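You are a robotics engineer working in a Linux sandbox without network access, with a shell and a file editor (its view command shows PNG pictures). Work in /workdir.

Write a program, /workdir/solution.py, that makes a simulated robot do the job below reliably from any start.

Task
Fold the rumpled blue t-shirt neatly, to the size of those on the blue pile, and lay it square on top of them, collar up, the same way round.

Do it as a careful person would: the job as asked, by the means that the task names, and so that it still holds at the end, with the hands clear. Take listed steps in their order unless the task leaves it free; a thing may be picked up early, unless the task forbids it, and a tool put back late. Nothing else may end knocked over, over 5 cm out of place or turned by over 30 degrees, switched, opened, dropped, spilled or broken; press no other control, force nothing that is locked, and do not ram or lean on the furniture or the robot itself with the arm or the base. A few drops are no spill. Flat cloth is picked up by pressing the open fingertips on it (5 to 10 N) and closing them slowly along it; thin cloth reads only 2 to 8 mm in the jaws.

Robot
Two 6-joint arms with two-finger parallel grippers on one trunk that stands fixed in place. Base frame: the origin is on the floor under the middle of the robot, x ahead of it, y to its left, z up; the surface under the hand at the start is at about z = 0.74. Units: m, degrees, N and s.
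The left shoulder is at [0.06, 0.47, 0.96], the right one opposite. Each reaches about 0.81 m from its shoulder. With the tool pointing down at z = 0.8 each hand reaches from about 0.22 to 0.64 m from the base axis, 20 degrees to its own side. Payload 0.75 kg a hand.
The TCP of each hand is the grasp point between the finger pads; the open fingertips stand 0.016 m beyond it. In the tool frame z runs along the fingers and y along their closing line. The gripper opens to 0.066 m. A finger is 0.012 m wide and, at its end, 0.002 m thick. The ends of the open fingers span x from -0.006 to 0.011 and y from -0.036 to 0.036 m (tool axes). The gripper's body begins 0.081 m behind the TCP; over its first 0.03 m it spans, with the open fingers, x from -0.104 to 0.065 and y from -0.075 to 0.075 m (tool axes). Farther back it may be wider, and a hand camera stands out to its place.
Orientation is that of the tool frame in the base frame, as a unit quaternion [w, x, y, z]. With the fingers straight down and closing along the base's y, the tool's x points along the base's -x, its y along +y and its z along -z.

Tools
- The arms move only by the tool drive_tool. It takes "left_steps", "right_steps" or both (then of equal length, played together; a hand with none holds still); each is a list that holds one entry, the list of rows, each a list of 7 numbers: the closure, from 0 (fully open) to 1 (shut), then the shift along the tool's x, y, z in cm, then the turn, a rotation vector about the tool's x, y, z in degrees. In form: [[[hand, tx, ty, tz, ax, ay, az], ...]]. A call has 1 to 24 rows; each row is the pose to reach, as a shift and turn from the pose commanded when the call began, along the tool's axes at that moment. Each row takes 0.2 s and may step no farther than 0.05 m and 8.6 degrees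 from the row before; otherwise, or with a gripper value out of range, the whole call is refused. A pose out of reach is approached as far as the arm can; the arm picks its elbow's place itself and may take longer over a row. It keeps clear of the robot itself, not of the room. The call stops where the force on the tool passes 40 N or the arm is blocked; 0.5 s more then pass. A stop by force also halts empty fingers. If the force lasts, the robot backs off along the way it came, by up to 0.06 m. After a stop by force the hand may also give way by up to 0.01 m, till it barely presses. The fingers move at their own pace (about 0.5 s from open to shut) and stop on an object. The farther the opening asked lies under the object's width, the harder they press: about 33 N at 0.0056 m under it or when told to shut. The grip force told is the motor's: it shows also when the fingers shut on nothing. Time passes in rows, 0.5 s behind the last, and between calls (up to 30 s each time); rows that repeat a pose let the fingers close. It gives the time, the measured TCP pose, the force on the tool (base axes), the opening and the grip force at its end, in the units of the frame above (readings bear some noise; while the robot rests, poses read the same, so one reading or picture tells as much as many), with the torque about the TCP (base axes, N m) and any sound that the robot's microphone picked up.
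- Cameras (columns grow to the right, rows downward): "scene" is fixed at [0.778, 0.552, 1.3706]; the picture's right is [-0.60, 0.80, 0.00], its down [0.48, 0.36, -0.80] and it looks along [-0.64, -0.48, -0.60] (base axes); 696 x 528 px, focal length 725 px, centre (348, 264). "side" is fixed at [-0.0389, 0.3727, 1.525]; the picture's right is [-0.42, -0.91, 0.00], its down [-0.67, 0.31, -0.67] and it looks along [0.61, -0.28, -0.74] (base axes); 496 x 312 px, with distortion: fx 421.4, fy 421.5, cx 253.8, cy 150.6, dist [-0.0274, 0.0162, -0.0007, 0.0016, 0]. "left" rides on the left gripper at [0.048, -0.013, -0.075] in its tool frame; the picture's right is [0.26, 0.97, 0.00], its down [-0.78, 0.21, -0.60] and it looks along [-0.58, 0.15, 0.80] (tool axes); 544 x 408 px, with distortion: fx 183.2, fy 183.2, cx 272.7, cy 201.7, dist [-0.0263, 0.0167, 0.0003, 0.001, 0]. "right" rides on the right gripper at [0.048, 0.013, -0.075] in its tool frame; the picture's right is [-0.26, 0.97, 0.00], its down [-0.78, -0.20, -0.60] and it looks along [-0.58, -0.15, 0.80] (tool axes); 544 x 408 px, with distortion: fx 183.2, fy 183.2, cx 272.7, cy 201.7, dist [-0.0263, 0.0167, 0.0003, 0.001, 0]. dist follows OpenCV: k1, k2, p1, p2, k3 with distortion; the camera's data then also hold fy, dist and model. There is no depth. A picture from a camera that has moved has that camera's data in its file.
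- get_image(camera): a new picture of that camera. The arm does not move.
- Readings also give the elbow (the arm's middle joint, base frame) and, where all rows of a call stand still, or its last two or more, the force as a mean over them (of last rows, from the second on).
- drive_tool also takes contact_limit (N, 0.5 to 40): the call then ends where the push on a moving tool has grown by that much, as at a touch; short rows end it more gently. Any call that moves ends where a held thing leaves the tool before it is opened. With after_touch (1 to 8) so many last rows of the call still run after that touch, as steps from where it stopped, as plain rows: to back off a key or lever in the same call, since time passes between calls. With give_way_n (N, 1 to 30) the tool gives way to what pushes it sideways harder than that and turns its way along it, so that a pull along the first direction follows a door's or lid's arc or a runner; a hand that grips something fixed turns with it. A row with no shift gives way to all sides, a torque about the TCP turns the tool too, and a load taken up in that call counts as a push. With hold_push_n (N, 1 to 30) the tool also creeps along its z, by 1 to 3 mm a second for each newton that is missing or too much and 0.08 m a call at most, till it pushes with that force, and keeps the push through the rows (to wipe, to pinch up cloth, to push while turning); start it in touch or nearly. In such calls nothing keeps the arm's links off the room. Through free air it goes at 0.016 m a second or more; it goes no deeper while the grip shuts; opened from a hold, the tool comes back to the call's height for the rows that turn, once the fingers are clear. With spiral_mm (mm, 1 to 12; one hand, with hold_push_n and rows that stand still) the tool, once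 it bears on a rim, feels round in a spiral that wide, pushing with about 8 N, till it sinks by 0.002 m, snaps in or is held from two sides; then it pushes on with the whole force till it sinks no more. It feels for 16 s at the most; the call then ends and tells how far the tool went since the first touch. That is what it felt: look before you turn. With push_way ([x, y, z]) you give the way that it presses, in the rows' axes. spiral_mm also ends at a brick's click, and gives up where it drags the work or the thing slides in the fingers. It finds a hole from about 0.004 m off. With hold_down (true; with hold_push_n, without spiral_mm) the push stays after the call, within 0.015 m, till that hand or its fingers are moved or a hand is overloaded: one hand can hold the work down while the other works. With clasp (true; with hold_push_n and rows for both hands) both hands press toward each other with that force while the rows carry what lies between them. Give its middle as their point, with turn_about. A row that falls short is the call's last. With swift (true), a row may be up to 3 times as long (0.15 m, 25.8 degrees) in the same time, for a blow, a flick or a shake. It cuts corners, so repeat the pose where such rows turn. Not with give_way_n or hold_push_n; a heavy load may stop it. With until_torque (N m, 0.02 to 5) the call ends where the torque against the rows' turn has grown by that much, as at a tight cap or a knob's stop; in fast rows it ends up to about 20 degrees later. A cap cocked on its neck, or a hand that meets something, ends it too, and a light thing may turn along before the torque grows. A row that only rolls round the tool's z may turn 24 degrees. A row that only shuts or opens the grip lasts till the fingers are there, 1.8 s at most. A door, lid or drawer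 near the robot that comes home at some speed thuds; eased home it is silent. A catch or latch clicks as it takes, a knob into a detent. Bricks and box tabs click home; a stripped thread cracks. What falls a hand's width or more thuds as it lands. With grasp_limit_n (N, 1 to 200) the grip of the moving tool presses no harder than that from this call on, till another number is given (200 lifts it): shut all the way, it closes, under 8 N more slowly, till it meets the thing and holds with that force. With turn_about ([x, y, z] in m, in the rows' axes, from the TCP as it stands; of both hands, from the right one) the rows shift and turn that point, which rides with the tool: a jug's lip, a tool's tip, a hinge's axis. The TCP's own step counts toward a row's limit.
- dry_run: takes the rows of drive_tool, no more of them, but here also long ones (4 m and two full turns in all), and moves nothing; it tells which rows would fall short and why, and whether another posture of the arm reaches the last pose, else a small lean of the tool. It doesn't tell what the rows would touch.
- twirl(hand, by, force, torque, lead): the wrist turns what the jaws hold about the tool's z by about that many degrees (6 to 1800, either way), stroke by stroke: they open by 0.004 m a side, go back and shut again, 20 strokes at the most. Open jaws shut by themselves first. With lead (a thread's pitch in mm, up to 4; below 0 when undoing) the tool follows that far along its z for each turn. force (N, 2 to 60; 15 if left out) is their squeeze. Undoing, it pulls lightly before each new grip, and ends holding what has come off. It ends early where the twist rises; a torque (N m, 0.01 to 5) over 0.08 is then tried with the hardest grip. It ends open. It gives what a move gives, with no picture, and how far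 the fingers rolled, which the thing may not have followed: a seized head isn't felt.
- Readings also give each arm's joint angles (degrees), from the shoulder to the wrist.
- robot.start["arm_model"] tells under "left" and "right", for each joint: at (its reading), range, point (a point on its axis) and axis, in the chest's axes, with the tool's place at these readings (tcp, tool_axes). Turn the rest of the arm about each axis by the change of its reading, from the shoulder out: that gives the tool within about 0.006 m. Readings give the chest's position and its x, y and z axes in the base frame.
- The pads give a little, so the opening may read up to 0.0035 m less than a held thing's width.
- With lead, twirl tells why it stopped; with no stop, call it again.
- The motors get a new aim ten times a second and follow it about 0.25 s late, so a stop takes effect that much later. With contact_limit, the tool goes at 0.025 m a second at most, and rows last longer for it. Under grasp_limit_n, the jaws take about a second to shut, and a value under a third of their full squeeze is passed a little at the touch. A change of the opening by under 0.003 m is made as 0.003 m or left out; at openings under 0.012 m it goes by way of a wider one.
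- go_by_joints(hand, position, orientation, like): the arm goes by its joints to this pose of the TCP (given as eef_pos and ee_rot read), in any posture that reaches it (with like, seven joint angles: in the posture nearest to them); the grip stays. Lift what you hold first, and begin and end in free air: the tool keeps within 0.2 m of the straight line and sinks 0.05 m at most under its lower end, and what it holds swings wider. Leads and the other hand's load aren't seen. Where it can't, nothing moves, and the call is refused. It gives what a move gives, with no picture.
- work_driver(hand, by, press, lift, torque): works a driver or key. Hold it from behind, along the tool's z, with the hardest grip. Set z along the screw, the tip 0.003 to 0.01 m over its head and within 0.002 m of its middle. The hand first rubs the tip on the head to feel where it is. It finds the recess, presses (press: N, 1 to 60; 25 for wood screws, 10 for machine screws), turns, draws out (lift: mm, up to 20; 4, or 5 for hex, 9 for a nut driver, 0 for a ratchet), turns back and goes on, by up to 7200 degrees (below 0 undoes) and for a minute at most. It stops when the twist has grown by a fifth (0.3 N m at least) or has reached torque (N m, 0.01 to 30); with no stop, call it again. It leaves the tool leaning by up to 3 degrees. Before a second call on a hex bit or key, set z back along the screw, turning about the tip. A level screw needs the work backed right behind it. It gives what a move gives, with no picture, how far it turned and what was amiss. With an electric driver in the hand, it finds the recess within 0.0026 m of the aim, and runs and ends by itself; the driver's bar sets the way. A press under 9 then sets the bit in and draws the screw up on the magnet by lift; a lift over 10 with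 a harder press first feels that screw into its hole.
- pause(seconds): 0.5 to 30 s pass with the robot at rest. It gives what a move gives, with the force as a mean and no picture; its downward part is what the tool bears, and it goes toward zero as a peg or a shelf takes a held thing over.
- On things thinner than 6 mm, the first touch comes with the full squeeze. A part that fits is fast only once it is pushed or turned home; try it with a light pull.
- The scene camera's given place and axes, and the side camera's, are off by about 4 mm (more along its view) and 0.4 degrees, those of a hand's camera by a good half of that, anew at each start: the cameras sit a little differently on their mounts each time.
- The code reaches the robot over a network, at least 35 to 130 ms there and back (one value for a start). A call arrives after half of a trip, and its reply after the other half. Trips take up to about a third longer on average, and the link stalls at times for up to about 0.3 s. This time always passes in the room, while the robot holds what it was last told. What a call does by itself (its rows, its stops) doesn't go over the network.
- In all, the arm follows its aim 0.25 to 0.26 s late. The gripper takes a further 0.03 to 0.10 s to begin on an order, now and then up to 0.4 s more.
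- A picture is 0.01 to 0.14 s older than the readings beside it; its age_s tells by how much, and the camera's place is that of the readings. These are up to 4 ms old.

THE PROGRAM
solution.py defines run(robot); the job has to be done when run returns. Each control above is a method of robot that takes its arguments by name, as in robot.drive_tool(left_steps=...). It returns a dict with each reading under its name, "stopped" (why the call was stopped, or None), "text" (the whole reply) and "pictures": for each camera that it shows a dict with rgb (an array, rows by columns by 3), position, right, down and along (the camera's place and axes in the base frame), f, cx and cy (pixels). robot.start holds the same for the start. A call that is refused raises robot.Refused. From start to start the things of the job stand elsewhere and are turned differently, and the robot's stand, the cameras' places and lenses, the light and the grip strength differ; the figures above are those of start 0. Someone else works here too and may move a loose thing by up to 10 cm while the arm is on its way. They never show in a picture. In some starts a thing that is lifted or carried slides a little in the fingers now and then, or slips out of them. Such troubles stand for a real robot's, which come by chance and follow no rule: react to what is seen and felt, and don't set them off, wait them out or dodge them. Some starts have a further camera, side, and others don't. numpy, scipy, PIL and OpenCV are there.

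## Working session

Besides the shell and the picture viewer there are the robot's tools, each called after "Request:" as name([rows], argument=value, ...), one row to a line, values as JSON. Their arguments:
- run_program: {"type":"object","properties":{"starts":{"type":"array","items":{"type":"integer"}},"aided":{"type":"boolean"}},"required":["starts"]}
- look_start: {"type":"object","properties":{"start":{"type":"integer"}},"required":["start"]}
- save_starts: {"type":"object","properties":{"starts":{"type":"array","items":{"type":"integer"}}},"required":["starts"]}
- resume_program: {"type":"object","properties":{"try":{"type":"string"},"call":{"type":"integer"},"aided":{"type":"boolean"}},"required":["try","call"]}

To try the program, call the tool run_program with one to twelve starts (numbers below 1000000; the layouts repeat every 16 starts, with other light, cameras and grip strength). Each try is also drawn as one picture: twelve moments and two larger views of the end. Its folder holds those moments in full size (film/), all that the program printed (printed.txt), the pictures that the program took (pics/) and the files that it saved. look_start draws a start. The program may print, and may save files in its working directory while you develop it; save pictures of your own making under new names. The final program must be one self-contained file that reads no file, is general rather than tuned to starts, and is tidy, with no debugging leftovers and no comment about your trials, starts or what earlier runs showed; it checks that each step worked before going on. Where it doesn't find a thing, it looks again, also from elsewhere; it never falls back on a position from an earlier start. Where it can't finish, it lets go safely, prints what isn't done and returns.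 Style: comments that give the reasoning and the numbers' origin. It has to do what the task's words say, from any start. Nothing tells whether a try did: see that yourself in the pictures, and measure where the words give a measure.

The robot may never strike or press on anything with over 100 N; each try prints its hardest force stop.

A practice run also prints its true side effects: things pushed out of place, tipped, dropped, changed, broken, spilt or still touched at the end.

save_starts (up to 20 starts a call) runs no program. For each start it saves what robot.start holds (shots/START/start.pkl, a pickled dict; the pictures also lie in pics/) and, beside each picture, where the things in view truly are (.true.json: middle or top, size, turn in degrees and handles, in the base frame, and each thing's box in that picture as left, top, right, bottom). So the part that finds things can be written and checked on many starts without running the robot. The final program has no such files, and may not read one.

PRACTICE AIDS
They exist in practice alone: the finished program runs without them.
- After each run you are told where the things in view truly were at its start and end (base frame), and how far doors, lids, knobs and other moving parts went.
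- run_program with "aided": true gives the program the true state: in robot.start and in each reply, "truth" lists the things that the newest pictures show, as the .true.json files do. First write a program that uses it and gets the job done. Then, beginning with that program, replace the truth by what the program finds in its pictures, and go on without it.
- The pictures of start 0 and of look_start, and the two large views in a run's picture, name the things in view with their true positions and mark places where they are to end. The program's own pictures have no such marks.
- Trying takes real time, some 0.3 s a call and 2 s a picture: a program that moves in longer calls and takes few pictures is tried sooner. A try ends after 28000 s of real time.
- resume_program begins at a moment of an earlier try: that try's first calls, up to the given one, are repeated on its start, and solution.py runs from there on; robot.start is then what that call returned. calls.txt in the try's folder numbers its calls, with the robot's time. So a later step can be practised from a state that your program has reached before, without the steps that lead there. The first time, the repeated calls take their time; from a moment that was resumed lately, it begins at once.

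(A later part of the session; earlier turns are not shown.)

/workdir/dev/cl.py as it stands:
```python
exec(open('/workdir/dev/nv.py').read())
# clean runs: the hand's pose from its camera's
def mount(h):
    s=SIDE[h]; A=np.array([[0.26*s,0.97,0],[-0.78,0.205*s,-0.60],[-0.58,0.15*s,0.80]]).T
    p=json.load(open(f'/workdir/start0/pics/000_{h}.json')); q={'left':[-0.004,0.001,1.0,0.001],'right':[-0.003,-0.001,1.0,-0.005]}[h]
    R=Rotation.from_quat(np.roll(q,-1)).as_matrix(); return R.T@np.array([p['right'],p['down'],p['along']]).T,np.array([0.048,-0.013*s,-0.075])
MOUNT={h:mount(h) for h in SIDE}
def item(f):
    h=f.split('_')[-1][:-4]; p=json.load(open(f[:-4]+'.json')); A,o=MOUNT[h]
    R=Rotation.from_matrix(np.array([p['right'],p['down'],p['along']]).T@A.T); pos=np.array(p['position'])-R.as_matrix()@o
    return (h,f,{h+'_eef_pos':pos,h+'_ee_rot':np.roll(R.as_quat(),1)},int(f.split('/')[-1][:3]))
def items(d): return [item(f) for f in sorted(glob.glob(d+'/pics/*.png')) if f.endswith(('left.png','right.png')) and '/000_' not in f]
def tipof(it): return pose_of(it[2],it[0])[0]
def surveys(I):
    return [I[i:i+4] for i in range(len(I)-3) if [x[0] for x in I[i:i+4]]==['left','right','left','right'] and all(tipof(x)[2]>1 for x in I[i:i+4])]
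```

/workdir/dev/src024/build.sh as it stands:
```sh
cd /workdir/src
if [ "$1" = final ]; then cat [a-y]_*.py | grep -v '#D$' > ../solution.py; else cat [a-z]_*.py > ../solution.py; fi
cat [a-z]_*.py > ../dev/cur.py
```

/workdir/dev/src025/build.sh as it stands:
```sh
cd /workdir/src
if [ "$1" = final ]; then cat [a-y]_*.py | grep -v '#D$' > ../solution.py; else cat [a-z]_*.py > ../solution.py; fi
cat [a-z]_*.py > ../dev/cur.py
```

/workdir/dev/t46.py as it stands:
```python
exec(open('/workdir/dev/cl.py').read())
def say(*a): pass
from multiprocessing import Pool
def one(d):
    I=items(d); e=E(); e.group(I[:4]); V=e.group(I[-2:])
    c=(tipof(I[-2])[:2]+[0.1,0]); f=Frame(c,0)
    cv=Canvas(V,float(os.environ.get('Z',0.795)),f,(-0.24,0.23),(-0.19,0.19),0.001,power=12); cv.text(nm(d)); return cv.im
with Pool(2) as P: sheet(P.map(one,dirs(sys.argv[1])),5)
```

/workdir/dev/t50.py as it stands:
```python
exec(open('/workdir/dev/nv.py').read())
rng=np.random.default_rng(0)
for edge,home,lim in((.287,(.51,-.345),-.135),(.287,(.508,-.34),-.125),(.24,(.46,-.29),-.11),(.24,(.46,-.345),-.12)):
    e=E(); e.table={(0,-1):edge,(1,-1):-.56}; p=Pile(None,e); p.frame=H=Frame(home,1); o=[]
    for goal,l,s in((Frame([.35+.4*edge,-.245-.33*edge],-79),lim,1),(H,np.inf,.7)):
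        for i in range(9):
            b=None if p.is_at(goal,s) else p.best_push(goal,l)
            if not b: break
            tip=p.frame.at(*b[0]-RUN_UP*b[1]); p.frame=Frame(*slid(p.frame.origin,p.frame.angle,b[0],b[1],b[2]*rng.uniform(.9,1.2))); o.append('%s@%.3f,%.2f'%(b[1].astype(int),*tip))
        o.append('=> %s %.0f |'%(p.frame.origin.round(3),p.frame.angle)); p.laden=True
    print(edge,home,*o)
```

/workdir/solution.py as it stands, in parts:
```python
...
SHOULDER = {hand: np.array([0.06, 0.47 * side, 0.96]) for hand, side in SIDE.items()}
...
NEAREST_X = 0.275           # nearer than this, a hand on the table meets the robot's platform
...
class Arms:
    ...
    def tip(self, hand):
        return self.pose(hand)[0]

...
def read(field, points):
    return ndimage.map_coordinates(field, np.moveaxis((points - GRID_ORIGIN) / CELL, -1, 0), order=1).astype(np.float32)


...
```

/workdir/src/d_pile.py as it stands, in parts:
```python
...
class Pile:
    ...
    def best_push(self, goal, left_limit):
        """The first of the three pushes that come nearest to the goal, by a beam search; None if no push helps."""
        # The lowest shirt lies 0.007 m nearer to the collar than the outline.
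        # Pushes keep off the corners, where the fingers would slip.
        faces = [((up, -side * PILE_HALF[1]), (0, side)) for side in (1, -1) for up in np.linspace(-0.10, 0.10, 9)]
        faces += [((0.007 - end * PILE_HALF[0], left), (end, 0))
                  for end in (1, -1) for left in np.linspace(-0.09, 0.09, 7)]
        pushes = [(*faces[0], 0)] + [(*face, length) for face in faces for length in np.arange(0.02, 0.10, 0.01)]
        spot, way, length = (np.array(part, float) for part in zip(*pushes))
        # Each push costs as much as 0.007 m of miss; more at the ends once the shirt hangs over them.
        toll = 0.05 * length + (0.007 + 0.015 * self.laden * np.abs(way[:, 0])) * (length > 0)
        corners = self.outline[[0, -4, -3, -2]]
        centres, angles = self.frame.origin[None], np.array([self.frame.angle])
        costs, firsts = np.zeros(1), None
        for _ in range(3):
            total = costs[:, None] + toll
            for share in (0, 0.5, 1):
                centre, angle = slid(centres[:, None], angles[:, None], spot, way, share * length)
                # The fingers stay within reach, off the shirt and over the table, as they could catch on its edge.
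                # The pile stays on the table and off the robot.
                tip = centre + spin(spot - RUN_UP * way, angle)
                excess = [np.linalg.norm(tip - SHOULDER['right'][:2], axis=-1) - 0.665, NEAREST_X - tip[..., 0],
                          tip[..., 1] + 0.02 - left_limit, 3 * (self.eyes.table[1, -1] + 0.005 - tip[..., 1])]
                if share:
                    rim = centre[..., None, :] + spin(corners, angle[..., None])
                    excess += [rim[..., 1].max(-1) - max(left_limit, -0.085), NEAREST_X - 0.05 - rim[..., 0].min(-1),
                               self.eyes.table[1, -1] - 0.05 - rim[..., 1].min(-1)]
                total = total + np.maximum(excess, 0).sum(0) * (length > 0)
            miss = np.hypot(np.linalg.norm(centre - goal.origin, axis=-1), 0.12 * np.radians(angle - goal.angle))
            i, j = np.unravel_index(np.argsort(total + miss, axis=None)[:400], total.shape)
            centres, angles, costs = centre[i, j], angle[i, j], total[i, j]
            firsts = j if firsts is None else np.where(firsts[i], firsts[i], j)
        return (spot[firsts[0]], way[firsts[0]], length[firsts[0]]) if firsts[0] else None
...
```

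```bash
cd /workdir; python - <<'E'
def sub(f,a,b):
    t=open('src/'+f).read(); assert t.count(a)==1,(f,a,t.count(a)); open('src/'+f,'w').write(t.replace(a,b))
sub('d_pile.py',"""        # Each push costs as much as 0.007 m of miss; more at the ends once the shirt hangs over them.
        toll = 0.05 * length + (0.007 + 0.015 * self.laden * np.abs(way[:, 0])) * (length > 0)
""","""        # Each push costs as much as 0.007 m of miss; more at the ends, where the hand has less room or meets the collar.
        toll = 0.05 * length + (0.007 + 0.015 * np.abs(way[:, 0])) * (length > 0)
""".replace("more at the ends, where the hand has less room or meets the collar.","more at the ends, where the hand lacks room or meets the collar."))
E
bash src/build.sh final; sed -i 's/^for edge,home,lim in(\(.*\)):$/for edge,home,lim in(\1)*3:/' dev/t50.py; python dev/t50.py; grep -h "^push (" runs/024*/dbg.txt | grep -v inf | sed 's/.*limit//' | sort | uniq -c | xargs; awk 'length>120{print NR": "$0}' solution.py
```

```text
0.287 (0.51, -0.345) [0 1]@0.413,-0.52 [ 0 -1]@0.651,-0.15 [0 1]@0.284,-0.42 [ 0 -1]@0.705,-0.31 => [ 0.472 -0.347] -75 | [0 1]@0.328,-0.49 [ 0 -1]@0.592,-0.10 => [ 0.521 -0.387] -3 |
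0.287 (0.508, -0.34) [0 1]@0.411,-0.52 [ 0 -1]@0.648,-0.15 [0 1]@0.288,-0.43 [ 0 -1]@0.702,-0.30 => [ 0.454 -0.347] -79 | [0 1]@0.299,-0.48 [ 0 -1]@0.573,-0.09 [0 1]@0.576,-0.55 => [ 0.513 -0.337] -1 |
0.24 (0.46, -0.29) [ 0 -1]@0.532,-0.11 [ 0 -1]@0.509,-0.20 [0 1]@0.285,-0.51 [0 1]@0.289,-0.34 [ 0 -1]@0.691,-0.27 => [ 0.441 -0.328] -78 | [0 1]@0.290,-0.46 [ 0 -1]@0.575,-0.11 [0 1]@0.473,-0.56 => [ 0.467 -0.302] 0 |
0.24 (0.46, -0.345) [ 0 -1]@0.557,-0.17 [0 1]@0.317,-0.53 [ 0 -1]@0.710,-0.27 => [ 0.439 -0.33 ] -82 | [ 0 -1]@0.601,-0.21 [0 1]@0.276,-0.49 [0 1]@0.422,-0.50 [ 0 -1]@0.480,-0.07 [0 1]@0.402,-0.55 => [ 0.469 -0.339] 1 |
0.287 (0.51, -0.345) [0 1]@0.413,-0.52 [ 0 -1]@0.651,-0.15 [0 1]@0.274,-0.41 [ 0 -1]@0.706,-0.32 => [ 0.468 -0.347] -81 | [0 1]@0.308,-0.47 [ 0 -1]@0.599,-0.10 [0 1]@0.516,-0.55 => [ 0.522 -0.346] -6 |
0.287 (0.508, -0.34) [0 1]@0.411,-0.52 [ 0 -1]@0.646,-0.15 [0 1]@0.285,-0.43 [ 0 -1]@0.708,-0.31 => [ 0.467 -0.345] -79 | [0 1]@0.311,-0.48 [ 0 -1]@0.593,-0.10 [0 1]@0.532,-0.55 => [ 0.519 -0.337] -4 |
0.24 (0.46, -0.29) [ 0 -1]@0.532,-0.11 [0 1]@0.285,-0.49 [ 0 -1]@0.697,-0.28 => [ 0.431 -0.331] -82 | [0 1]@0.270,-0.46 [ 0 -1]@0.577,-0.11 [0 1]@0.447,-0.56 => [ 0.466 -0.299] -3 |
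0.24 (0.46, -0.345) [ 0 -1]@0.557,-0.17 [0 1]@0.306,-0.53 [ 0 -1]@0.703,-0.28 => [ 0.452 -0.337] -77 | [ 0 -1]@0.602,-0.20 [0 1]@0.294,-0.50 [ 0 -1]@0.517,-0.10 [0 1]@0.502,-0.56 => [ 0.453 -0.342] 1 |
0.287 (0.51, -0.345) [0 1]@0.413,-0.52 [ 0 -1]@0.647,-0.15 [0 1]@0.290,-0.44 [ 0 -1]@0.708,-0.32 => [ 0.474 -0.352] -76 | [0 1]@0.325,-0.49 [ 0 -1]@0.590,-0.11 [0 1]@0.511,-0.55 => [ 0.523 -0.346] -8 |
0.287 (0.508, -0.34) [0 1]@0.411,-0.52 [ 0 -1]@0.648,-0.15 [0 1]@0.281,-0.41 [ 0 -1]@0.701,-0.29 => [ 0.466 -0.341] -76 | [0 1]@0.318,-0.48 [ 0 -1]@0.589,-0.09 [0 1]@0.569,-0.55 => [ 0.521 -0.338] 0 |
0.24 (0.46, -0.29) [ 0 -1]@0.532,-0.11 [0 1]@0.278,-0.49 [ 0 -1]@0.698,-0.28 => [ 0.447 -0.323] -80 | [0 1]@0.290,-0.45 [ 0 -1]@0.591,-0.11 [0 1]@0.461,-0.56 => [ 0.47 -0.29] 1 |
0.24 (0.46, -0.345) [ 0 -1]@0.557,-0.17 [0 1]@0.309,-0.53 [ 0 -1]@0.682,-0.23 [ 0 -1]@0.701,-0.32 => [ 0.449 -0.333] -81 | [ 0 -1]@0.608,-0.21 [0 1]@0.291,-0.50 [ 0 -1]@0.512,-0.09 [0 1]@0.476,-0.55 => [ 0.46  -0.338] 1 |
4 -0.106 3 -0.11 6 -0.114 3 -0.118 5 -0.12 4 -0.122 6 -0.124 6 -0.132 6 -0.138 6 -0.146
```

```bash
cd /workdir; python - <<'E'
def sub(f,a,b):
    t=open('src/'+f).read(); assert t.count(a)==1,(f,a,t.count(a)); open('src/'+f,'w').write(t.replace(a,b))
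sub('d_pile.py',"""                excess = [np.linalg.norm(tip - SHOULDER['right'][:2], axis=-1) - 0.665, NEAREST_X - tip[..., 0],
                          tip[..., 1] + 0.02 - left_limit, 3 * (self.eyes.table[1, -1] + 0.005 - tip[..., 1])]
""","""                excess = [np.linalg.norm(tip - SHOULDER['right'][:2], axis=-1) - 0.665, NEAREST_X - tip[..., 0],
                          tip[..., 1] + 0.02 - left_limit,
                          *(2 * (self.eyes.table[axis, -1] + 0.005 - tip[..., axis]) for axis in (0, 1))]
""")
E
bash src/build.sh final; python dev/t50.py;  V=1 python dev/mock2.py 0 14 2>&1 | grep -E "^(half|laid|span|stack|SETB|Setb|The|Not|.*slack|Trace)" | cut -c1-130; grep -nE "say\(|dbg_pic|Logged|#D|VARIANT" solution.py; awk 'length>120{print NR": "$0}' solution.py
```

```text
0.287 (0.51, -0.345) [ 0 -1]@0.607,-0.17 [-1  0]@0.703,-0.51 [0 1]@0.302,-0.49 [ 0 -1]@0.716,-0.29 => [ 0.465 -0.342] -75 | [0 1]@0.320,-0.48 [ 0 -1]@0.628,-0.12 [ 0 -1]@0.535,-0.11 [0 1]@0.539,-0.56 => [ 0.509 -0.341] 1 |
0.287 (0.508, -0.34) [ 0 -1]@0.605,-0.16 [-1  0]@0.694,-0.53 [0 1]@0.302,-0.47 [ 0 -1]@0.675,-0.23 [ 0 -1]@0.703,-0.31 => [ 0.446 -0.336] -80 | [0 1]@0.289,-0.47 [0 1]@0.420,-0.48 [ 0 -1]@0.576,-0.07 [0 1]@0.572,-0.54 => [ 0.513 -0.331] 2 |
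0.24 (0.46, -0.29) [ 0 -1]@0.532,-0.11 [0 1]@0.280,-0.49 [ 0 -1]@0.691,-0.28 => [ 0.444 -0.33 ] -77 | [0 1]@0.295,-0.47 [ 0 -1]@0.583,-0.13 [0 1]@0.435,-0.56 => [ 0.466 -0.279] -0 |
0.24 (0.46, -0.345) [ 0 -1]@0.557,-0.17 [0 1]@0.309,-0.53 [ 0 -1]@0.697,-0.27 => [ 0.446 -0.34 ] -75 | [ 0 -1]@0.591,-0.20 [0 1]@0.303,-0.51 [ 0 -1]@0.488,-0.08 => [ 0.474 -0.359] 2 |
0.287 (0.51, -0.345) [ 0 -1]@0.607,-0.17 [-1  0]@0.703,-0.51 [0 1]@0.295,-0.49 [ 0 -1]@0.681,-0.24 [ 0 -1]@0.704,-0.32 => [ 0.46  -0.339] -78 | [0 1]@0.308,-0.47 [ 0 -1]@0.578,-0.09 [0 1]@0.538,-0.55 => [ 0.507 -0.34 ] 1 |
0.287 (0.508, -0.34) [ 0 -1]@0.605,-0.16 [-1  0]@0.698,-0.51 [ 0 -1]@0.564,-0.22 [0 1]@0.294,-0.50 [ 0 -1]@0.692,-0.27 [ 0 -1]@0.701,-0.33 => [ 0.457 -0.341] -79 | [0 1]@0.301,-0.47 [ 0 -1]@0.587,-0.10 [0 1]@0.522,-0.55 [ 0 -1]@0.490,-0.14 => [ 0.507 -0.343] 0 |
0.24 (0.46, -0.29) [ 0 -1]@0.532,-0.11 [0 1]@0.278,-0.49 [ 0 -1]@0.699,-0.30 => [ 0.443 -0.333] -80 | [0 1]@0.287,-0.46 [ 0 -1]@0.586,-0.12 [0 1]@0.421,-0.55 [0 1]@0.483,-0.54 => [ 0.469 -0.3  ] -0 |
0.24 (0.46, -0.345) [ 0 -1]@0.557,-0.17 [0 1]@0.314,-0.53 [ 0 -1]@0.697,-0.27 => [ 0.445 -0.344] -72 | [ 0 -1]@0.584,-0.19 [0 1]@0.311,-0.52 [ 0 -1]@0.494,-0.10 [0 1]@0.534,-0.55 => [ 0.461 -0.34 ] 0 |
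0.287 (0.51, -0.345) [ 0 -1]@0.607,-0.17 [-1  0]@0.701,-0.52 [0 1]@0.301,-0.48 [ 0 -1]@0.684,-0.22 [ 0 -1]@0.707,-0.32 => [ 0.463 -0.339] -78 | [0 1]@0.311,-0.47 [ 0 -1]@0.589,-0.10 [0 1]@0.463,-0.54 [ 0 -1]@0.449,-0.12 => [ 0.508 -0.338] -1 |
0.287 (0.508, -0.34) [ 0 -1]@0.605,-0.16 [-1  0]@0.701,-0.50 [ 0 -1]@0.584,-0.23 [0 1]@0.293,-0.50 [ 0 -1]@0.682,-0.23 [ 0 -1]@0.701,-0.33 => [ 0.459 -0.34 ] -79 | [0 1]@0.305,-0.47 [ 0 -1]@0.580,-0.09 [0 1]@0.513,-0.57 => [ 0.505 -0.331] 2 |
0.24 (0.46, -0.29) [ 0 -1]@0.532,-0.11 [0 1]@0.282,-0.49 [ 0 -1]@0.693,-0.26 => [ 0.443 -0.323] -77 | [0 1]@0.292,-0.46 [ 0 -1]@0.580,-0.11 [0 1]@0.445,-0.55 => [ 0.462 -0.289] -1 |
0.24 (0.46, -0.345) [ 0 -1]@0.557,-0.17 [0 1]@0.308,-0.53 [ 0 -1]@0.700,-0.27 => [ 0.436 -0.341] -80 | [ 0 -1]@0.593,-0.21 [0 1]@0.279,-0.49 [ 0 -1]@0.531,-0.10 [0 1]@0.483,-0.56 => [ 0.465 -0.338] 3 |
The shirt lies folded on the pile.
half: fold 0.29 hem 0.627 upper 0.243 y {'right': -0.05600683627366142, 'left': 0.4982795663954366} far -0.002 out 0.235
span 0.333 L 0.343 hem 0.013 gap 0.051 c -0.013 hangs 1
laid on [ 0.442 -0.327] -76.768
stack [-0.  0.] 0.0 0.93901783 overhang 0.001
stack [-0.  0.] 0.0 0.95778495 overhang 0.002
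The shirt lies folded on the pile.
half: fold 0.314 hem 0.651 upper 0.243 y {'right': -0.085, 'left': 0.486} far 0.04 out 0.235
span 0.334 L 0.343 hem 0.013 gap 0.05 c -0.013 hangs 1
laid on [ 0.462 -0.336] -78.246
stack [0. 0.] 0.0 0.9649238 overhang 0.002
stack [-0. -0.] -0.5 0.94090134 overhang 0.002
```

```bash
cd /workdir; wc -l solution.py; python -c "import ast;ast.parse(open('solution.py').read())"; diff <(cat dev/solution025.py) solution.py | head -150
```

```text
1099 solution.py
39a40
> # The seams round the collar, at its back, along the shoulder and at the armhole; the left side's come first.
41,44c42,45
<     [(-0.104, 0.0), (-0.10, 0.022), (-0.088, 0.045), (-0.068, 0.065), (-0.045, 0.079), (-0.024, 0.086)],    # round the collar
<     [(-0.034, 0.0), (-0.031, 0.05), (-0.008, 0.066)],                                                       # its back
<     [(-0.012, 0.09), (-0.053, 0.2)],                                                                        # the shoulder
<     [(-0.068, 0.2), (-0.11, 0.195), (-0.16, 0.197), (-0.21, 0.21)])]                                        # the armhole
---
>     [(-0.104, 0.0), (-0.10, 0.022), (-0.088, 0.045), (-0.068, 0.065), (-0.045, 0.079), (-0.024, 0.086)],
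>     [(-0.034, 0.0), (-0.031, 0.05), (-0.008, 0.066)],
>     [(-0.012, 0.09), (-0.053, 0.2)],
>     [(-0.068, 0.2), (-0.11, 0.195), (-0.16, 0.197), (-0.21, 0.21)])]
47c48
< SHOULDER_GRIP = -0.116      # the pinch gathers cloth from farther out, so the fold comes to lie at the pile's half width
---
> SHOULDER_GRIP = -0.116      # the pinch gathers cloth from farther out, so the fold comes to the pile's half width
224c225,226
<         if stopped and not options and 'left the tool' not in stopped:     # that is also told of cloth shifting in the jaws
---
>         # "Left the tool" is also told of cloth that only shifts in the jaws, so the opening has decided that.
>         if stopped and not options and 'left the tool' not in stopped:
269c271
<         """Like move, but truer: joint friction keeps its sign along a path, so each leg makes up for the last one's lag."""
---
>         """Like move, but each leg makes up for the last one's lag, as joint friction keeps its sign along a path."""
282,283c284,286
<             self.reading = self.robot.go_by_joints(hand=hand, position=(tip - TIP * axes[:, 2]).tolist(), like=like,
<                                                    orientation=np.roll(Rotation.from_matrix(axes).as_quat(), 1).tolist())
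---
>             self.reading = self.robot.go_by_joints(
>                 hand=hand, position=(tip - TIP * axes[:, 2]).tolist(), like=like,
>                 orientation=np.roll(Rotation.from_matrix(axes).as_quat(), 1).tolist())
452c455,456
<         spread = [np.sqrt(np.mean(misfit(first if turned[index] else values, index, side) ** 2)) for index, side in pairs]
---
>         spread = [np.sqrt(np.mean(misfit(first if turned[index] else values, index, side) ** 2))
>                   for index, side in pairs]
455c459,460
<         pairs.pop(int(np.argmax(spread)))       # a line that fits badly, or only a much-turned view, is no edge of the table
---
>         # A line that fits badly, or only fits a much-turned view, is no edge of the table.
>         pairs.pop(int(np.argmax(spread)))
483c488,489
<         inside = ((GRID > [table[0, -1] - 0.02, table[1, -1] - 0.03]) & (GRID < [table[0, 1] - 0.03, table[1, 1]])).all(-1)
---
>         inside = ((GRID > [table[0, -1] - 0.02, table[1, -1] - 0.03])
>                   & (GRID < [table[0, 1] - 0.03, table[1, 1]])).all(-1)
499c505,506
<     The score is 1 if the field is +1 for `depth` to their left and -1 as far to their right, or with `ridge`, +1 about them.
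---
>     The score is 1 if the field is +1 for `depth` to their left and -1 as far to their right,
>     or with `ridge`, if it is +1 about them.
502c509,510
<     low, high = np.floor((corners.min(0) - depth) / CELL).astype(int), np.ceil((corners.max(0) + depth) / CELL).astype(int)
---
>     low = np.floor((corners.min(0) - depth) / CELL).astype(int)
>     high = np.ceil((corners.max(0) + depth) / CELL).astype(int)
657c665,666
<         # The lowest shirt lies 0.007 m nearer to the collar than the outline. Pushes keep off the corners, where fingers slip.
---
>         # The lowest shirt lies 0.007 m nearer to the collar than the outline.
>         # Pushes keep off the corners, where the fingers would slip.
659c668,669
<         faces += [((0.007 - end * PILE_HALF[0], left), (end, 0)) for end in (1, -1) for left in np.linspace(-0.09, 0.09, 7)]
---
>         faces += [((0.007 - end * PILE_HALF[0], left), (end, 0))
>                   for end in (1, -1) for left in np.linspace(-0.09, 0.09, 7)]
662,663c672,673
<         # Each push costs as much as 0.007 m of miss; more at the ends once the shirt hangs over them.
<         toll = 0.05 * length + (0.007 + 0.015 * self.laden * np.abs(way[:, 0])) * (length > 0)
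---
>         # Each push costs as much as 0.007 m of miss; more at the ends, where the hand lacks room or meets the collar.
>         toll = 0.05 * length + (0.007 + 0.015 * np.abs(way[:, 0])) * (length > 0)
675c685,686
<                           tip[..., 1] + 0.02 - left_limit, 3 * (self.eyes.table[1, -1] + 0.005 - tip[..., 1])]
---
>                           tip[..., 1] + 0.02 - left_limit,
>                           *(2 * (self.eyes.table[axis, -1] + 0.005 - tip[..., axis]) for axis in (0, 1))]
720c731
<             # Cloth that hangs over makes the pile look larger. After a push that has not moved it, the next goes farther.
---
>             # Overhanging cloth makes the pile look larger. After a push that has not moved it, the next goes farther.
752c763,764
<         foot, score = locate(plan.cloth, [lower_edge], Frame(GRID[mask].mean(0) - 0.17 * unit(-12), -12), 0.11, 28, depth=0.03)
---
>         foot, score = locate(plan.cloth, [lower_edge], Frame(GRID[mask].mean(0) - 0.17 * unit(-12), -12),
>                              0.11, 28, depth=0.03)
756c768,769
<         left, right = (out[np.argmax(np.r_[read(plan.cloth, foot.at(0.03, side * out[:-1])) < 0, True])] for side in (1, -1))
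---
>         left, right = (out[np.argmax(np.r_[read(plan.cloth, foot.at(0.03, side * out[:-1])) < 0, True])]
>                        for side in (1, -1))
760c773,774
<         front, clearness = locate(plan.seams, SEAMS, Frame(self.frame.at(PACK_LENGTH, 0), foot.angle), 0.04, 8, 0.007, True)
---
>         front, clearness = locate(plan.seams, SEAMS, Frame(self.frame.at(PACK_LENGTH, 0), foot.angle),
>                                   0.04, 8, depth=0.007, ridge=True)
763c777,779
<         self.shoulder = self.frame.own(front.at(shoulder_drop(SHOULDER_GRIP), SHOULDER_GRIP))
---
>         # Wrinkles shift one side against the other, so the shoulder to be pinched is fitted by its own seams.
>         right_side, _ = locate(plan.seams, SEAMS[len(SEAMS) // 2:], front, 0.02, 4, depth=0.007, ridge=True)
>         self.shoulder = self.frame.own(right_side.at(shoulder_drop(SHOULDER_GRIP), SHOULDER_GRIP))
839,840c855,856
<         # It hangs just in front of the table, as there is no height to clear it. The grips are kept 0.555 to 0.58 m apart,
<         # which is taut but does not pull them off. Farther left, the gripper could meet what stands beside the table.
---
>         # It hangs just in front of the table, as there is no height to clear it. The grips are kept 0.555 to 0.58 m
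>         # apart, which is taut but does not pull them off. Farther left, the hand could meet things beside the table.
853c869,870
<         arms.move(path(left=[(front, 1.09), (self.edge + 0.18, height - 0.135), (hem - 0.07 - 0.79 * (height - 1.02), height - 0.17)],
---
>         arms.move(path(left=[(front, 1.09), (self.edge + 0.18, height - 0.135),
>                              (hem - 0.07 - 0.79 * (height - 1.02), height - 0.17)],
883,884c900,901
<         # From the grips to the fold. The hem is to show by 0.01 m at the shoulders, so that a pinch there takes both layers.
<         upper = 0.243
---
>         # The hem is to show by 0.01 m at the shoulders, so that a pinch there takes both layers.
>         upper = 0.243                   # from the grips to the fold
887,888c904,905
<         # The right hand holds its sleeve about 0.31 m from the middle, where the shirt is shorter. It goes as far left as it
<         # can. The hands part 0.01 m more than the cloth is long, as the least slack lets it sag and wrinkle.
---
>         # The right hand holds its sleeve about 0.31 m from the middle, where the shirt is shorter, and goes as far left
>         # as it can. The hands part 0.01 m more than the cloth is long, as the least slack lets it sag and wrinkle.
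896,899c913,919
<             """Waypoints from (x, height over the table), each hand's farther from the table along the cloth."""
<             return {hand: [Way([x + longer[hand] * max(x - fold, 0) * slant / np.hypot(max(x - fold, 0) * slant, z), y[hand],
<                                 TABLE_Z + z + longer[hand] * z / np.hypot(max(x - fold, 0) * slant, z)], tool(-90))
<                            for x, z, slant in points] for hand in SIDE}
---
>             """Waypoints from (x, height over the table, whether the cloth slants to there from the fold)."""
>             ways = {hand: [] for hand in SIDE}
>             for (x, z, slants), hand in product(points, SIDE):
>                 along = np.array([max(x - fold, 0) * slants, 0, z])
>                 tip = [x, y[hand], TABLE_Z + z] + longer[hand] * along / np.linalg.norm(along)
>                 ways[hand].append(Way(tip, tool(-90)))
>             return ways
902,904c922,924
<         top = path((0.50, 0.64, 0))
<         arms.move({'left': [Way([0.28, 0.13, 1.10], tool(-30)), Way([0.36, y['left'] - 0.08, 1.33], tool(-65))] + top['left'],
<                    'right': [Way([0.60, -0.03, 1.15], tool(-30)), Way([0.54, y['right'], 1.31], tool(-65))] + top['right']})
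---
>         rise = {'left': [Way([0.28, 0.13, 1.10], tool(-30)), Way([0.36, y['left'] - 0.08, 1.33], tool(-65))],
>                 'right': [Way([0.60, -0.03, 1.15], tool(-30)), Way([0.54, y['right'], 1.31], tool(-65))]}
>         arms.move({hand: rise[hand] + top for hand, top in path((0.50, 0.64, 0)).items()})
908,909c928,929
<         arms.follow(path((fold - 0.035, upper - 0.005, 0), (fold + 0.1, upper - 0.08, 1), (fold + upper - 0.06, 0.09, 1),
<                          (fold + upper, 0.025, 1)), 0.03)
```

Request:
run_program(starts=[1104,1105,1107,1110,1111,1114,1115,1116,1117,1118])

```text
start 1104: the program ran to its end; ended at 301 s after 173 calls; force stops 0; side effects: none; picture: runs/026_start1104/film.png
truly, at the start (base frame, m): blue t-shirt middle [0.421, 0.17, 0.758], its own corners (two of the hem, then the upper outer ends) [[0.475, 0.498, 0.742], [0.5, 0.479, 0.742], [0.412, -0.069, 0.741], [0.47, -0.061, 0.761]], the middle of its top edge [0.34, 0.13, 0.741], 31% lying open; folded blue t-shirt middle [0.462, -0.291, 0.769], turned -89.0 degrees; folded blue t-shirt middle [0.48, -0.298, 0.749], turned -91.0 degrees
truly, at the end (base frame, m): blue t-shirt middle [0.444, -0.28, 0.79], its own corners (two of the hem, then the upper outer ends) [[0.584, -0.215, 0.781], [0.623, -0.335, 0.783], [0.47, -0.281, 0.786], [0.467, -0.338, 0.78]], the middle of its top edge [0.621, -0.275, 0.787], 28% lying open; folded blue t-shirt middle [0.468, -0.282, 0.769], turned -91.0 degrees; folded blue t-shirt middle [0.487, -0.284, 0.749], turned -92.0 degrees
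The shirt lies folded on the pile.

start 1105: the program ran to its end; ended at 327 s after 181 calls; force stops 0; side effects: none; picture: runs/026_start1105/film.png
truly, at the start (base frame, m): blue t-shirt middle [0.511, 0.127, 0.758], its own corners (two of the hem, then the upper outer ends) [[0.61, 0.444, 0.742], [0.633, 0.422, 0.742], [0.469, -0.108, 0.741], [0.527, -0.109, 0.761]], the middle of its top edge [0.426, 0.099, 0.741], 31% lying open; folded blue t-shirt middle [0.512, -0.341, 0.769], turned -89.0 degrees; folded blue t-shirt middle [0.53, -0.348, 0.749], turned -91.0 degrees
truly, at the end (base frame, m): blue t-shirt middle [0.523, -0.334, 0.797], its own corners (two of the hem, then the upper outer ends) [[0.623, -0.369, 0.781], [0.637, -0.378, 0.781], [0.584, -0.305, 0.805], [0.536, -0.359, 0.78]], the middle of its top edge [0.715, -0.35, 0.786], 28% lying open; folded blue t-shirt middle [0.521, -0.35, 0.769], turned -89.0 degrees; folded blue t-shirt middle [0.543, -0.35, 0.749], turned -90.0 degrees
The shirt lies folded on the pile.

start 1107: the program ran to its end; ended at 309 s after 173 calls; force stops 0; side effects: none; picture: runs/026_start1107/film.png
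truly, at the start (base frame, m): blue t-shirt middle [0.518, 0.148, 0.758], its own corners (two of the hem, then the upper outer ends) [[0.508, 0.48, 0.742], [0.536, 0.467, 0.742], [0.555, -0.088, 0.741], [0.61, -0.07, 0.761]], the middle of its top edge [0.446, 0.094, 0.741], 31% lying open; folded blue t-shirt middle [0.462, -0.291, 0.769], turned -89.0 degrees; folded blue t-shirt middle [0.48, -0.298, 0.749], turned -91.0 degrees
truly, at the end (base frame, m): blue t-shirt middle [0.461, -0.29, 0.798], its own corners (two of the hem, then the upper outer ends) [[0.573, -0.317, 0.78], [0.579, -0.317, 0.793], [0.496, -0.249, 0.81], [0.504, -0.314, 0.78]], the middle of its top edge [0.612, -0.299, 0.795], 28% lying open; folded blue t-shirt middle [0.461, -0.297, 0.769], turned -89.0 degrees; folded blue t-shirt middle [0.486, -0.296, 0.749], turned -90.0 degrees
The shirt lies folded on the pile.

start 1110: the program ran to its end; ended at 329 s after 180 calls; force stops 0; side effects: none; picture: runs/026_start1110/film.png
truly, at the start (base frame, m): blue t-shirt middle [0.425, 0.115, 0.758], its own corners (two of the hem, then the upper outer ends) [[0.472, 0.444, 0.742], [0.498, 0.426, 0.742], [0.421, -0.124, 0.741], [0.478, -0.115, 0.761]], the middle of its top edge [0.345, 0.074, 0.741], 31% lying open
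truly, at the end (base frame, m): blue t-shirt middle [0.432, -0.346, 0.791], its own corners (two of the hem, then the upper outer ends) [[0.596, -0.307, 0.781], [0.637, -0.385, 0.783], [0.454, -0.283, 0.788], [0.439, -0.418, 0.78]], the middle of its top edge [0.582, -0.31, 0.799], 27% lying open; folded blue t-shirt middle [0.485, -0.351, 0.769], turned -88.0 degrees; folded blue t-shirt middle [0.506, -0.35, 0.749], turned -90.0 degrees
Not done with the shirt: it lies off the middle

start 1111: the program ran to its end; ended at 303 s after 165 calls; force stops 0; side effects: none; picture: runs/026_start1111/film.png
truly, at the start (base frame, m): blue t-shirt middle [0.508, 0.148, 0.758], its own corners (two of the hem, then the upper outer ends) [[0.533, 0.48, 0.742], [0.559, 0.463, 0.742], [0.52, -0.09, 0.741], [0.577, -0.078, 0.761]], the middle of its top edge [0.431, 0.101, 0.741], 31% lying open; folded blue t-shirt middle [0.462, -0.291, 0.769], turned -89.0 degrees; folded blue t-shirt middle [0.48, -0.298, 0.749], turned -91.0 degrees
truly, at the end (base frame, m): blue t-shirt middle [0.444, -0.295, 0.791], its own corners (two of the hem, then the upper outer ends) [[0.603, -0.266, 0.781], [0.629, -0.343, 0.781], [0.478, -0.241, 0.791], [0.474, -0.346, 0.78]], the middle of its top edge [0.611, -0.277, 0.791], 28% lying open; folded blue t-shirt middle [0.47, -0.3, 0.769], turned -87.0 degrees; folded blue t-shirt middle [0.501, -0.3, 0.749], turned -90.0 degrees
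The shirt lies folded on the pile.

start 1114: the program ran to its end; ended at 323 s after 190 calls; force stops 0; side effects: none; picture: runs/026_start1114/film.png
truly, at the start (base frame, m): blue t-shirt middle [0.526, 0.106, 0.758], its own corners (two of the hem, then the upper outer ends) [[0.571, 0.436, 0.742], [0.597, 0.417, 0.742], [0.524, -0.133, 0.741], [0.581, -0.124, 0.761]], the middle of its top edge [0.446, 0.064, 0.741], 31% lying open; folded blue t-shirt middle [0.512, -0.341, 0.769], turned -89.0 degrees; folded blue t-shirt middle [0.53, -0.348, 0.749], turned -91.0 degrees
truly, at the end (base frame, m): blue t-shirt middle [0.496, -0.355, 0.79], its own corners (two of the hem, then the upper outer ends) [[0.652, -0.298, 0.781], [0.682, -0.414, 0.781], [0.511, -0.321, 0.792], [0.552, -0.393, 0.78]], the middle of its top edge [0.666, -0.329, 0.788], 28% lying open; folded blue t-shirt middle [0.509, -0.348, 0.769], turned -81.0 degrees; folded blue t-shirt middle [0.53, -0.338, 0.749], turned -83.0 degrees
The shirt lies folded on the pile.

start 1115: the program ran to its end; ended at 295 s after 165 calls; force stops 0; side effects: none; picture: runs/026_start1115/film.png
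truly, at the start (base frame, m): blue t-shirt middle [0.498, 0.093, 0.758], its own corners (two of the hem, then the upper outer ends) [[0.537, 0.423, 0.742], [0.563, 0.406, 0.742], [0.5, -0.146, 0.741], [0.557, -0.136, 0.761]], the middle of its top edge [0.419, 0.05, 0.741], 31% lying open; folded blue t-shirt middle [0.462, -0.341, 0.769], turned -89.0 degrees; folded blue t-shirt middle [0.48, -0.348, 0.749], turned -91.0 degrees
truly, at the end (base frame, m): blue t-shirt middle [0.446, -0.34, 0.793], its own corners (two of the hem, then the upper outer ends) [[0.607, -0.241, 0.781], [0.618, -0.35, 0.786], [0.492, -0.321, 0.794], [0.486, -0.404, 0.78]], the middle of its top edge [0.607, -0.317, 0.786], 26% lying open; folded blue t-shirt middle [0.465, -0.339, 0.769], turned -86.0 degrees; folded blue t-shirt middle [0.485, -0.335, 0.749], turned -87.0 degrees
The shirt lies folded on the pile.

start 1116: the program ran to its end; ended at 330 s after 196 calls; force stops 0; side effects: none; picture: runs/026_start1116/film.png
truly, at the start (base frame, m): blue t-shirt middle [0.527, 0.095, 0.758], its own corners (two of the hem, then the upper outer ends) [[0.636, 0.409, 0.742], [0.658, 0.386, 0.742], [0.478, -0.139, 0.741], [0.536, -0.141, 0.761]], the middle of its top edge [0.441, 0.07, 0.741], 31% lying open; folded blue t-shirt middle [0.512, -0.341, 0.769], turned -89.0 degrees; folded blue t-shirt middle [0.53, -0.348, 0.749], turned -91.0 degrees
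truly, at the end (base frame, m): blue t-shirt middle [0.475, 0.158, 0.759], its own corners (two of the hem, then the upper outer ends) [[0.565, -0.05, 0.742], [0.531, 0.074, 0.749], [0.461, 0.105, 0.759], [0.504, -0.075, 0.754]], the middle of its top edge [0.606, 0.125, 0.771], 27% lying open; folded blue t-shirt middle [0.507, -0.34, 0.769], turned -91.0 degrees; folded blue t-shirt middle [0.532, -0.345, 0.749], turned -93.0 degrees
Setback: the shirt has left the right hand
Setback: the shirt lies too much in a heap to tell its corner and sleeve
Setback: the shirt lies too much in a heap to tell its corner and sleeve
Setback: the shirt lies too much in a heap to tell its corner and sleeve
Not done with the shirt: it is not on the pile

start 1117: the program ran to its end; ended at 320 s after 173 calls; force stops 0; side effects: none; picture: runs/026_start1117/film.png
truly, at the start (base frame, m): blue t-shirt middle [0.513, 0.12, 0.758], its own corners (two of the hem, then the upper outer ends) [[0.514, 0.453, 0.742], [0.542, 0.438, 0.742], [0.542, -0.117, 0.741], [0.598, -0.101, 0.761]], the middle of its top edge [0.44, 0.068, 0.741], 31% lying open; folded blue t-shirt middle [0.512, -0.341, 0.769], turned -89.0 degrees; folded blue t-shirt middle [0.53, -0.348, 0.749], turned -91.0 degrees
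truly, at the end (base frame, m): blue t-shirt middle [0.505, -0.35, 0.791], its own corners (two of the hem, then the upper outer ends) [[0.678, -0.283, 0.781], [0.667, -0.39, 0.781], [0.534, -0.359, 0.8], [0.537, -0.395, 0.78]], the middle of its top edge [0.672, -0.354, 0.788], 28% lying open; folded blue t-shirt middle [0.514, -0.346, 0.769], turned -92.0 degrees; folded blue t-shirt middle [0.537, -0.349, 0.749], turned -93.0 degrees
The shirt lies folded on the pile.

start 1118: the program ran to its end; ended at 336 s after 189 calls; force stops 0; side effects: none; picture: runs/026_start1118/film.png
truly, at the start (base frame, m): blue t-shirt middle [0.515, 0.119, 0.758], its own corners (two of the hem, then the upper outer ends) [[0.574, 0.446, 0.742], [0.599, 0.427, 0.742], [0.502, -0.119, 0.741], [0.56, -0.113, 0.761]], the middle of its top edge [0.434, 0.081, 0.741], 31% lying open; folded blue t-shirt middle [0.512, -0.341, 0.769], turned -89.0 degrees; folded blue t-shirt middle [0.53, -0.348, 0.749], turned -91.0 degrees
truly, at the end (base frame, m): blue t-shirt middle [0.487, -0.342, 0.795], its own corners (two of the hem, then the upper outer ends) [[0.593, -0.339, 0.781], [0.612, -0.356, 0.782], [0.522, -0.301, 0.794], [0.517, -0.377, 0.78]], the middle of its top edge [0.673, -0.359, 0.784], 27% lying open; folded blue t-shirt middle [0.518, -0.339, 0.769], turned -90.0 degrees; folded blue t-shirt middle [0.541, -0.339, 0.749], turned -91.0 degrees
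The shirt lies folded on the pile.
```

```bash
cd /workdir; cp solution.py dev/solution026.py; rm -rf dev/src026; cp -r src dev/src026; python dev/t46.py 026
```

```text
(no output)
```

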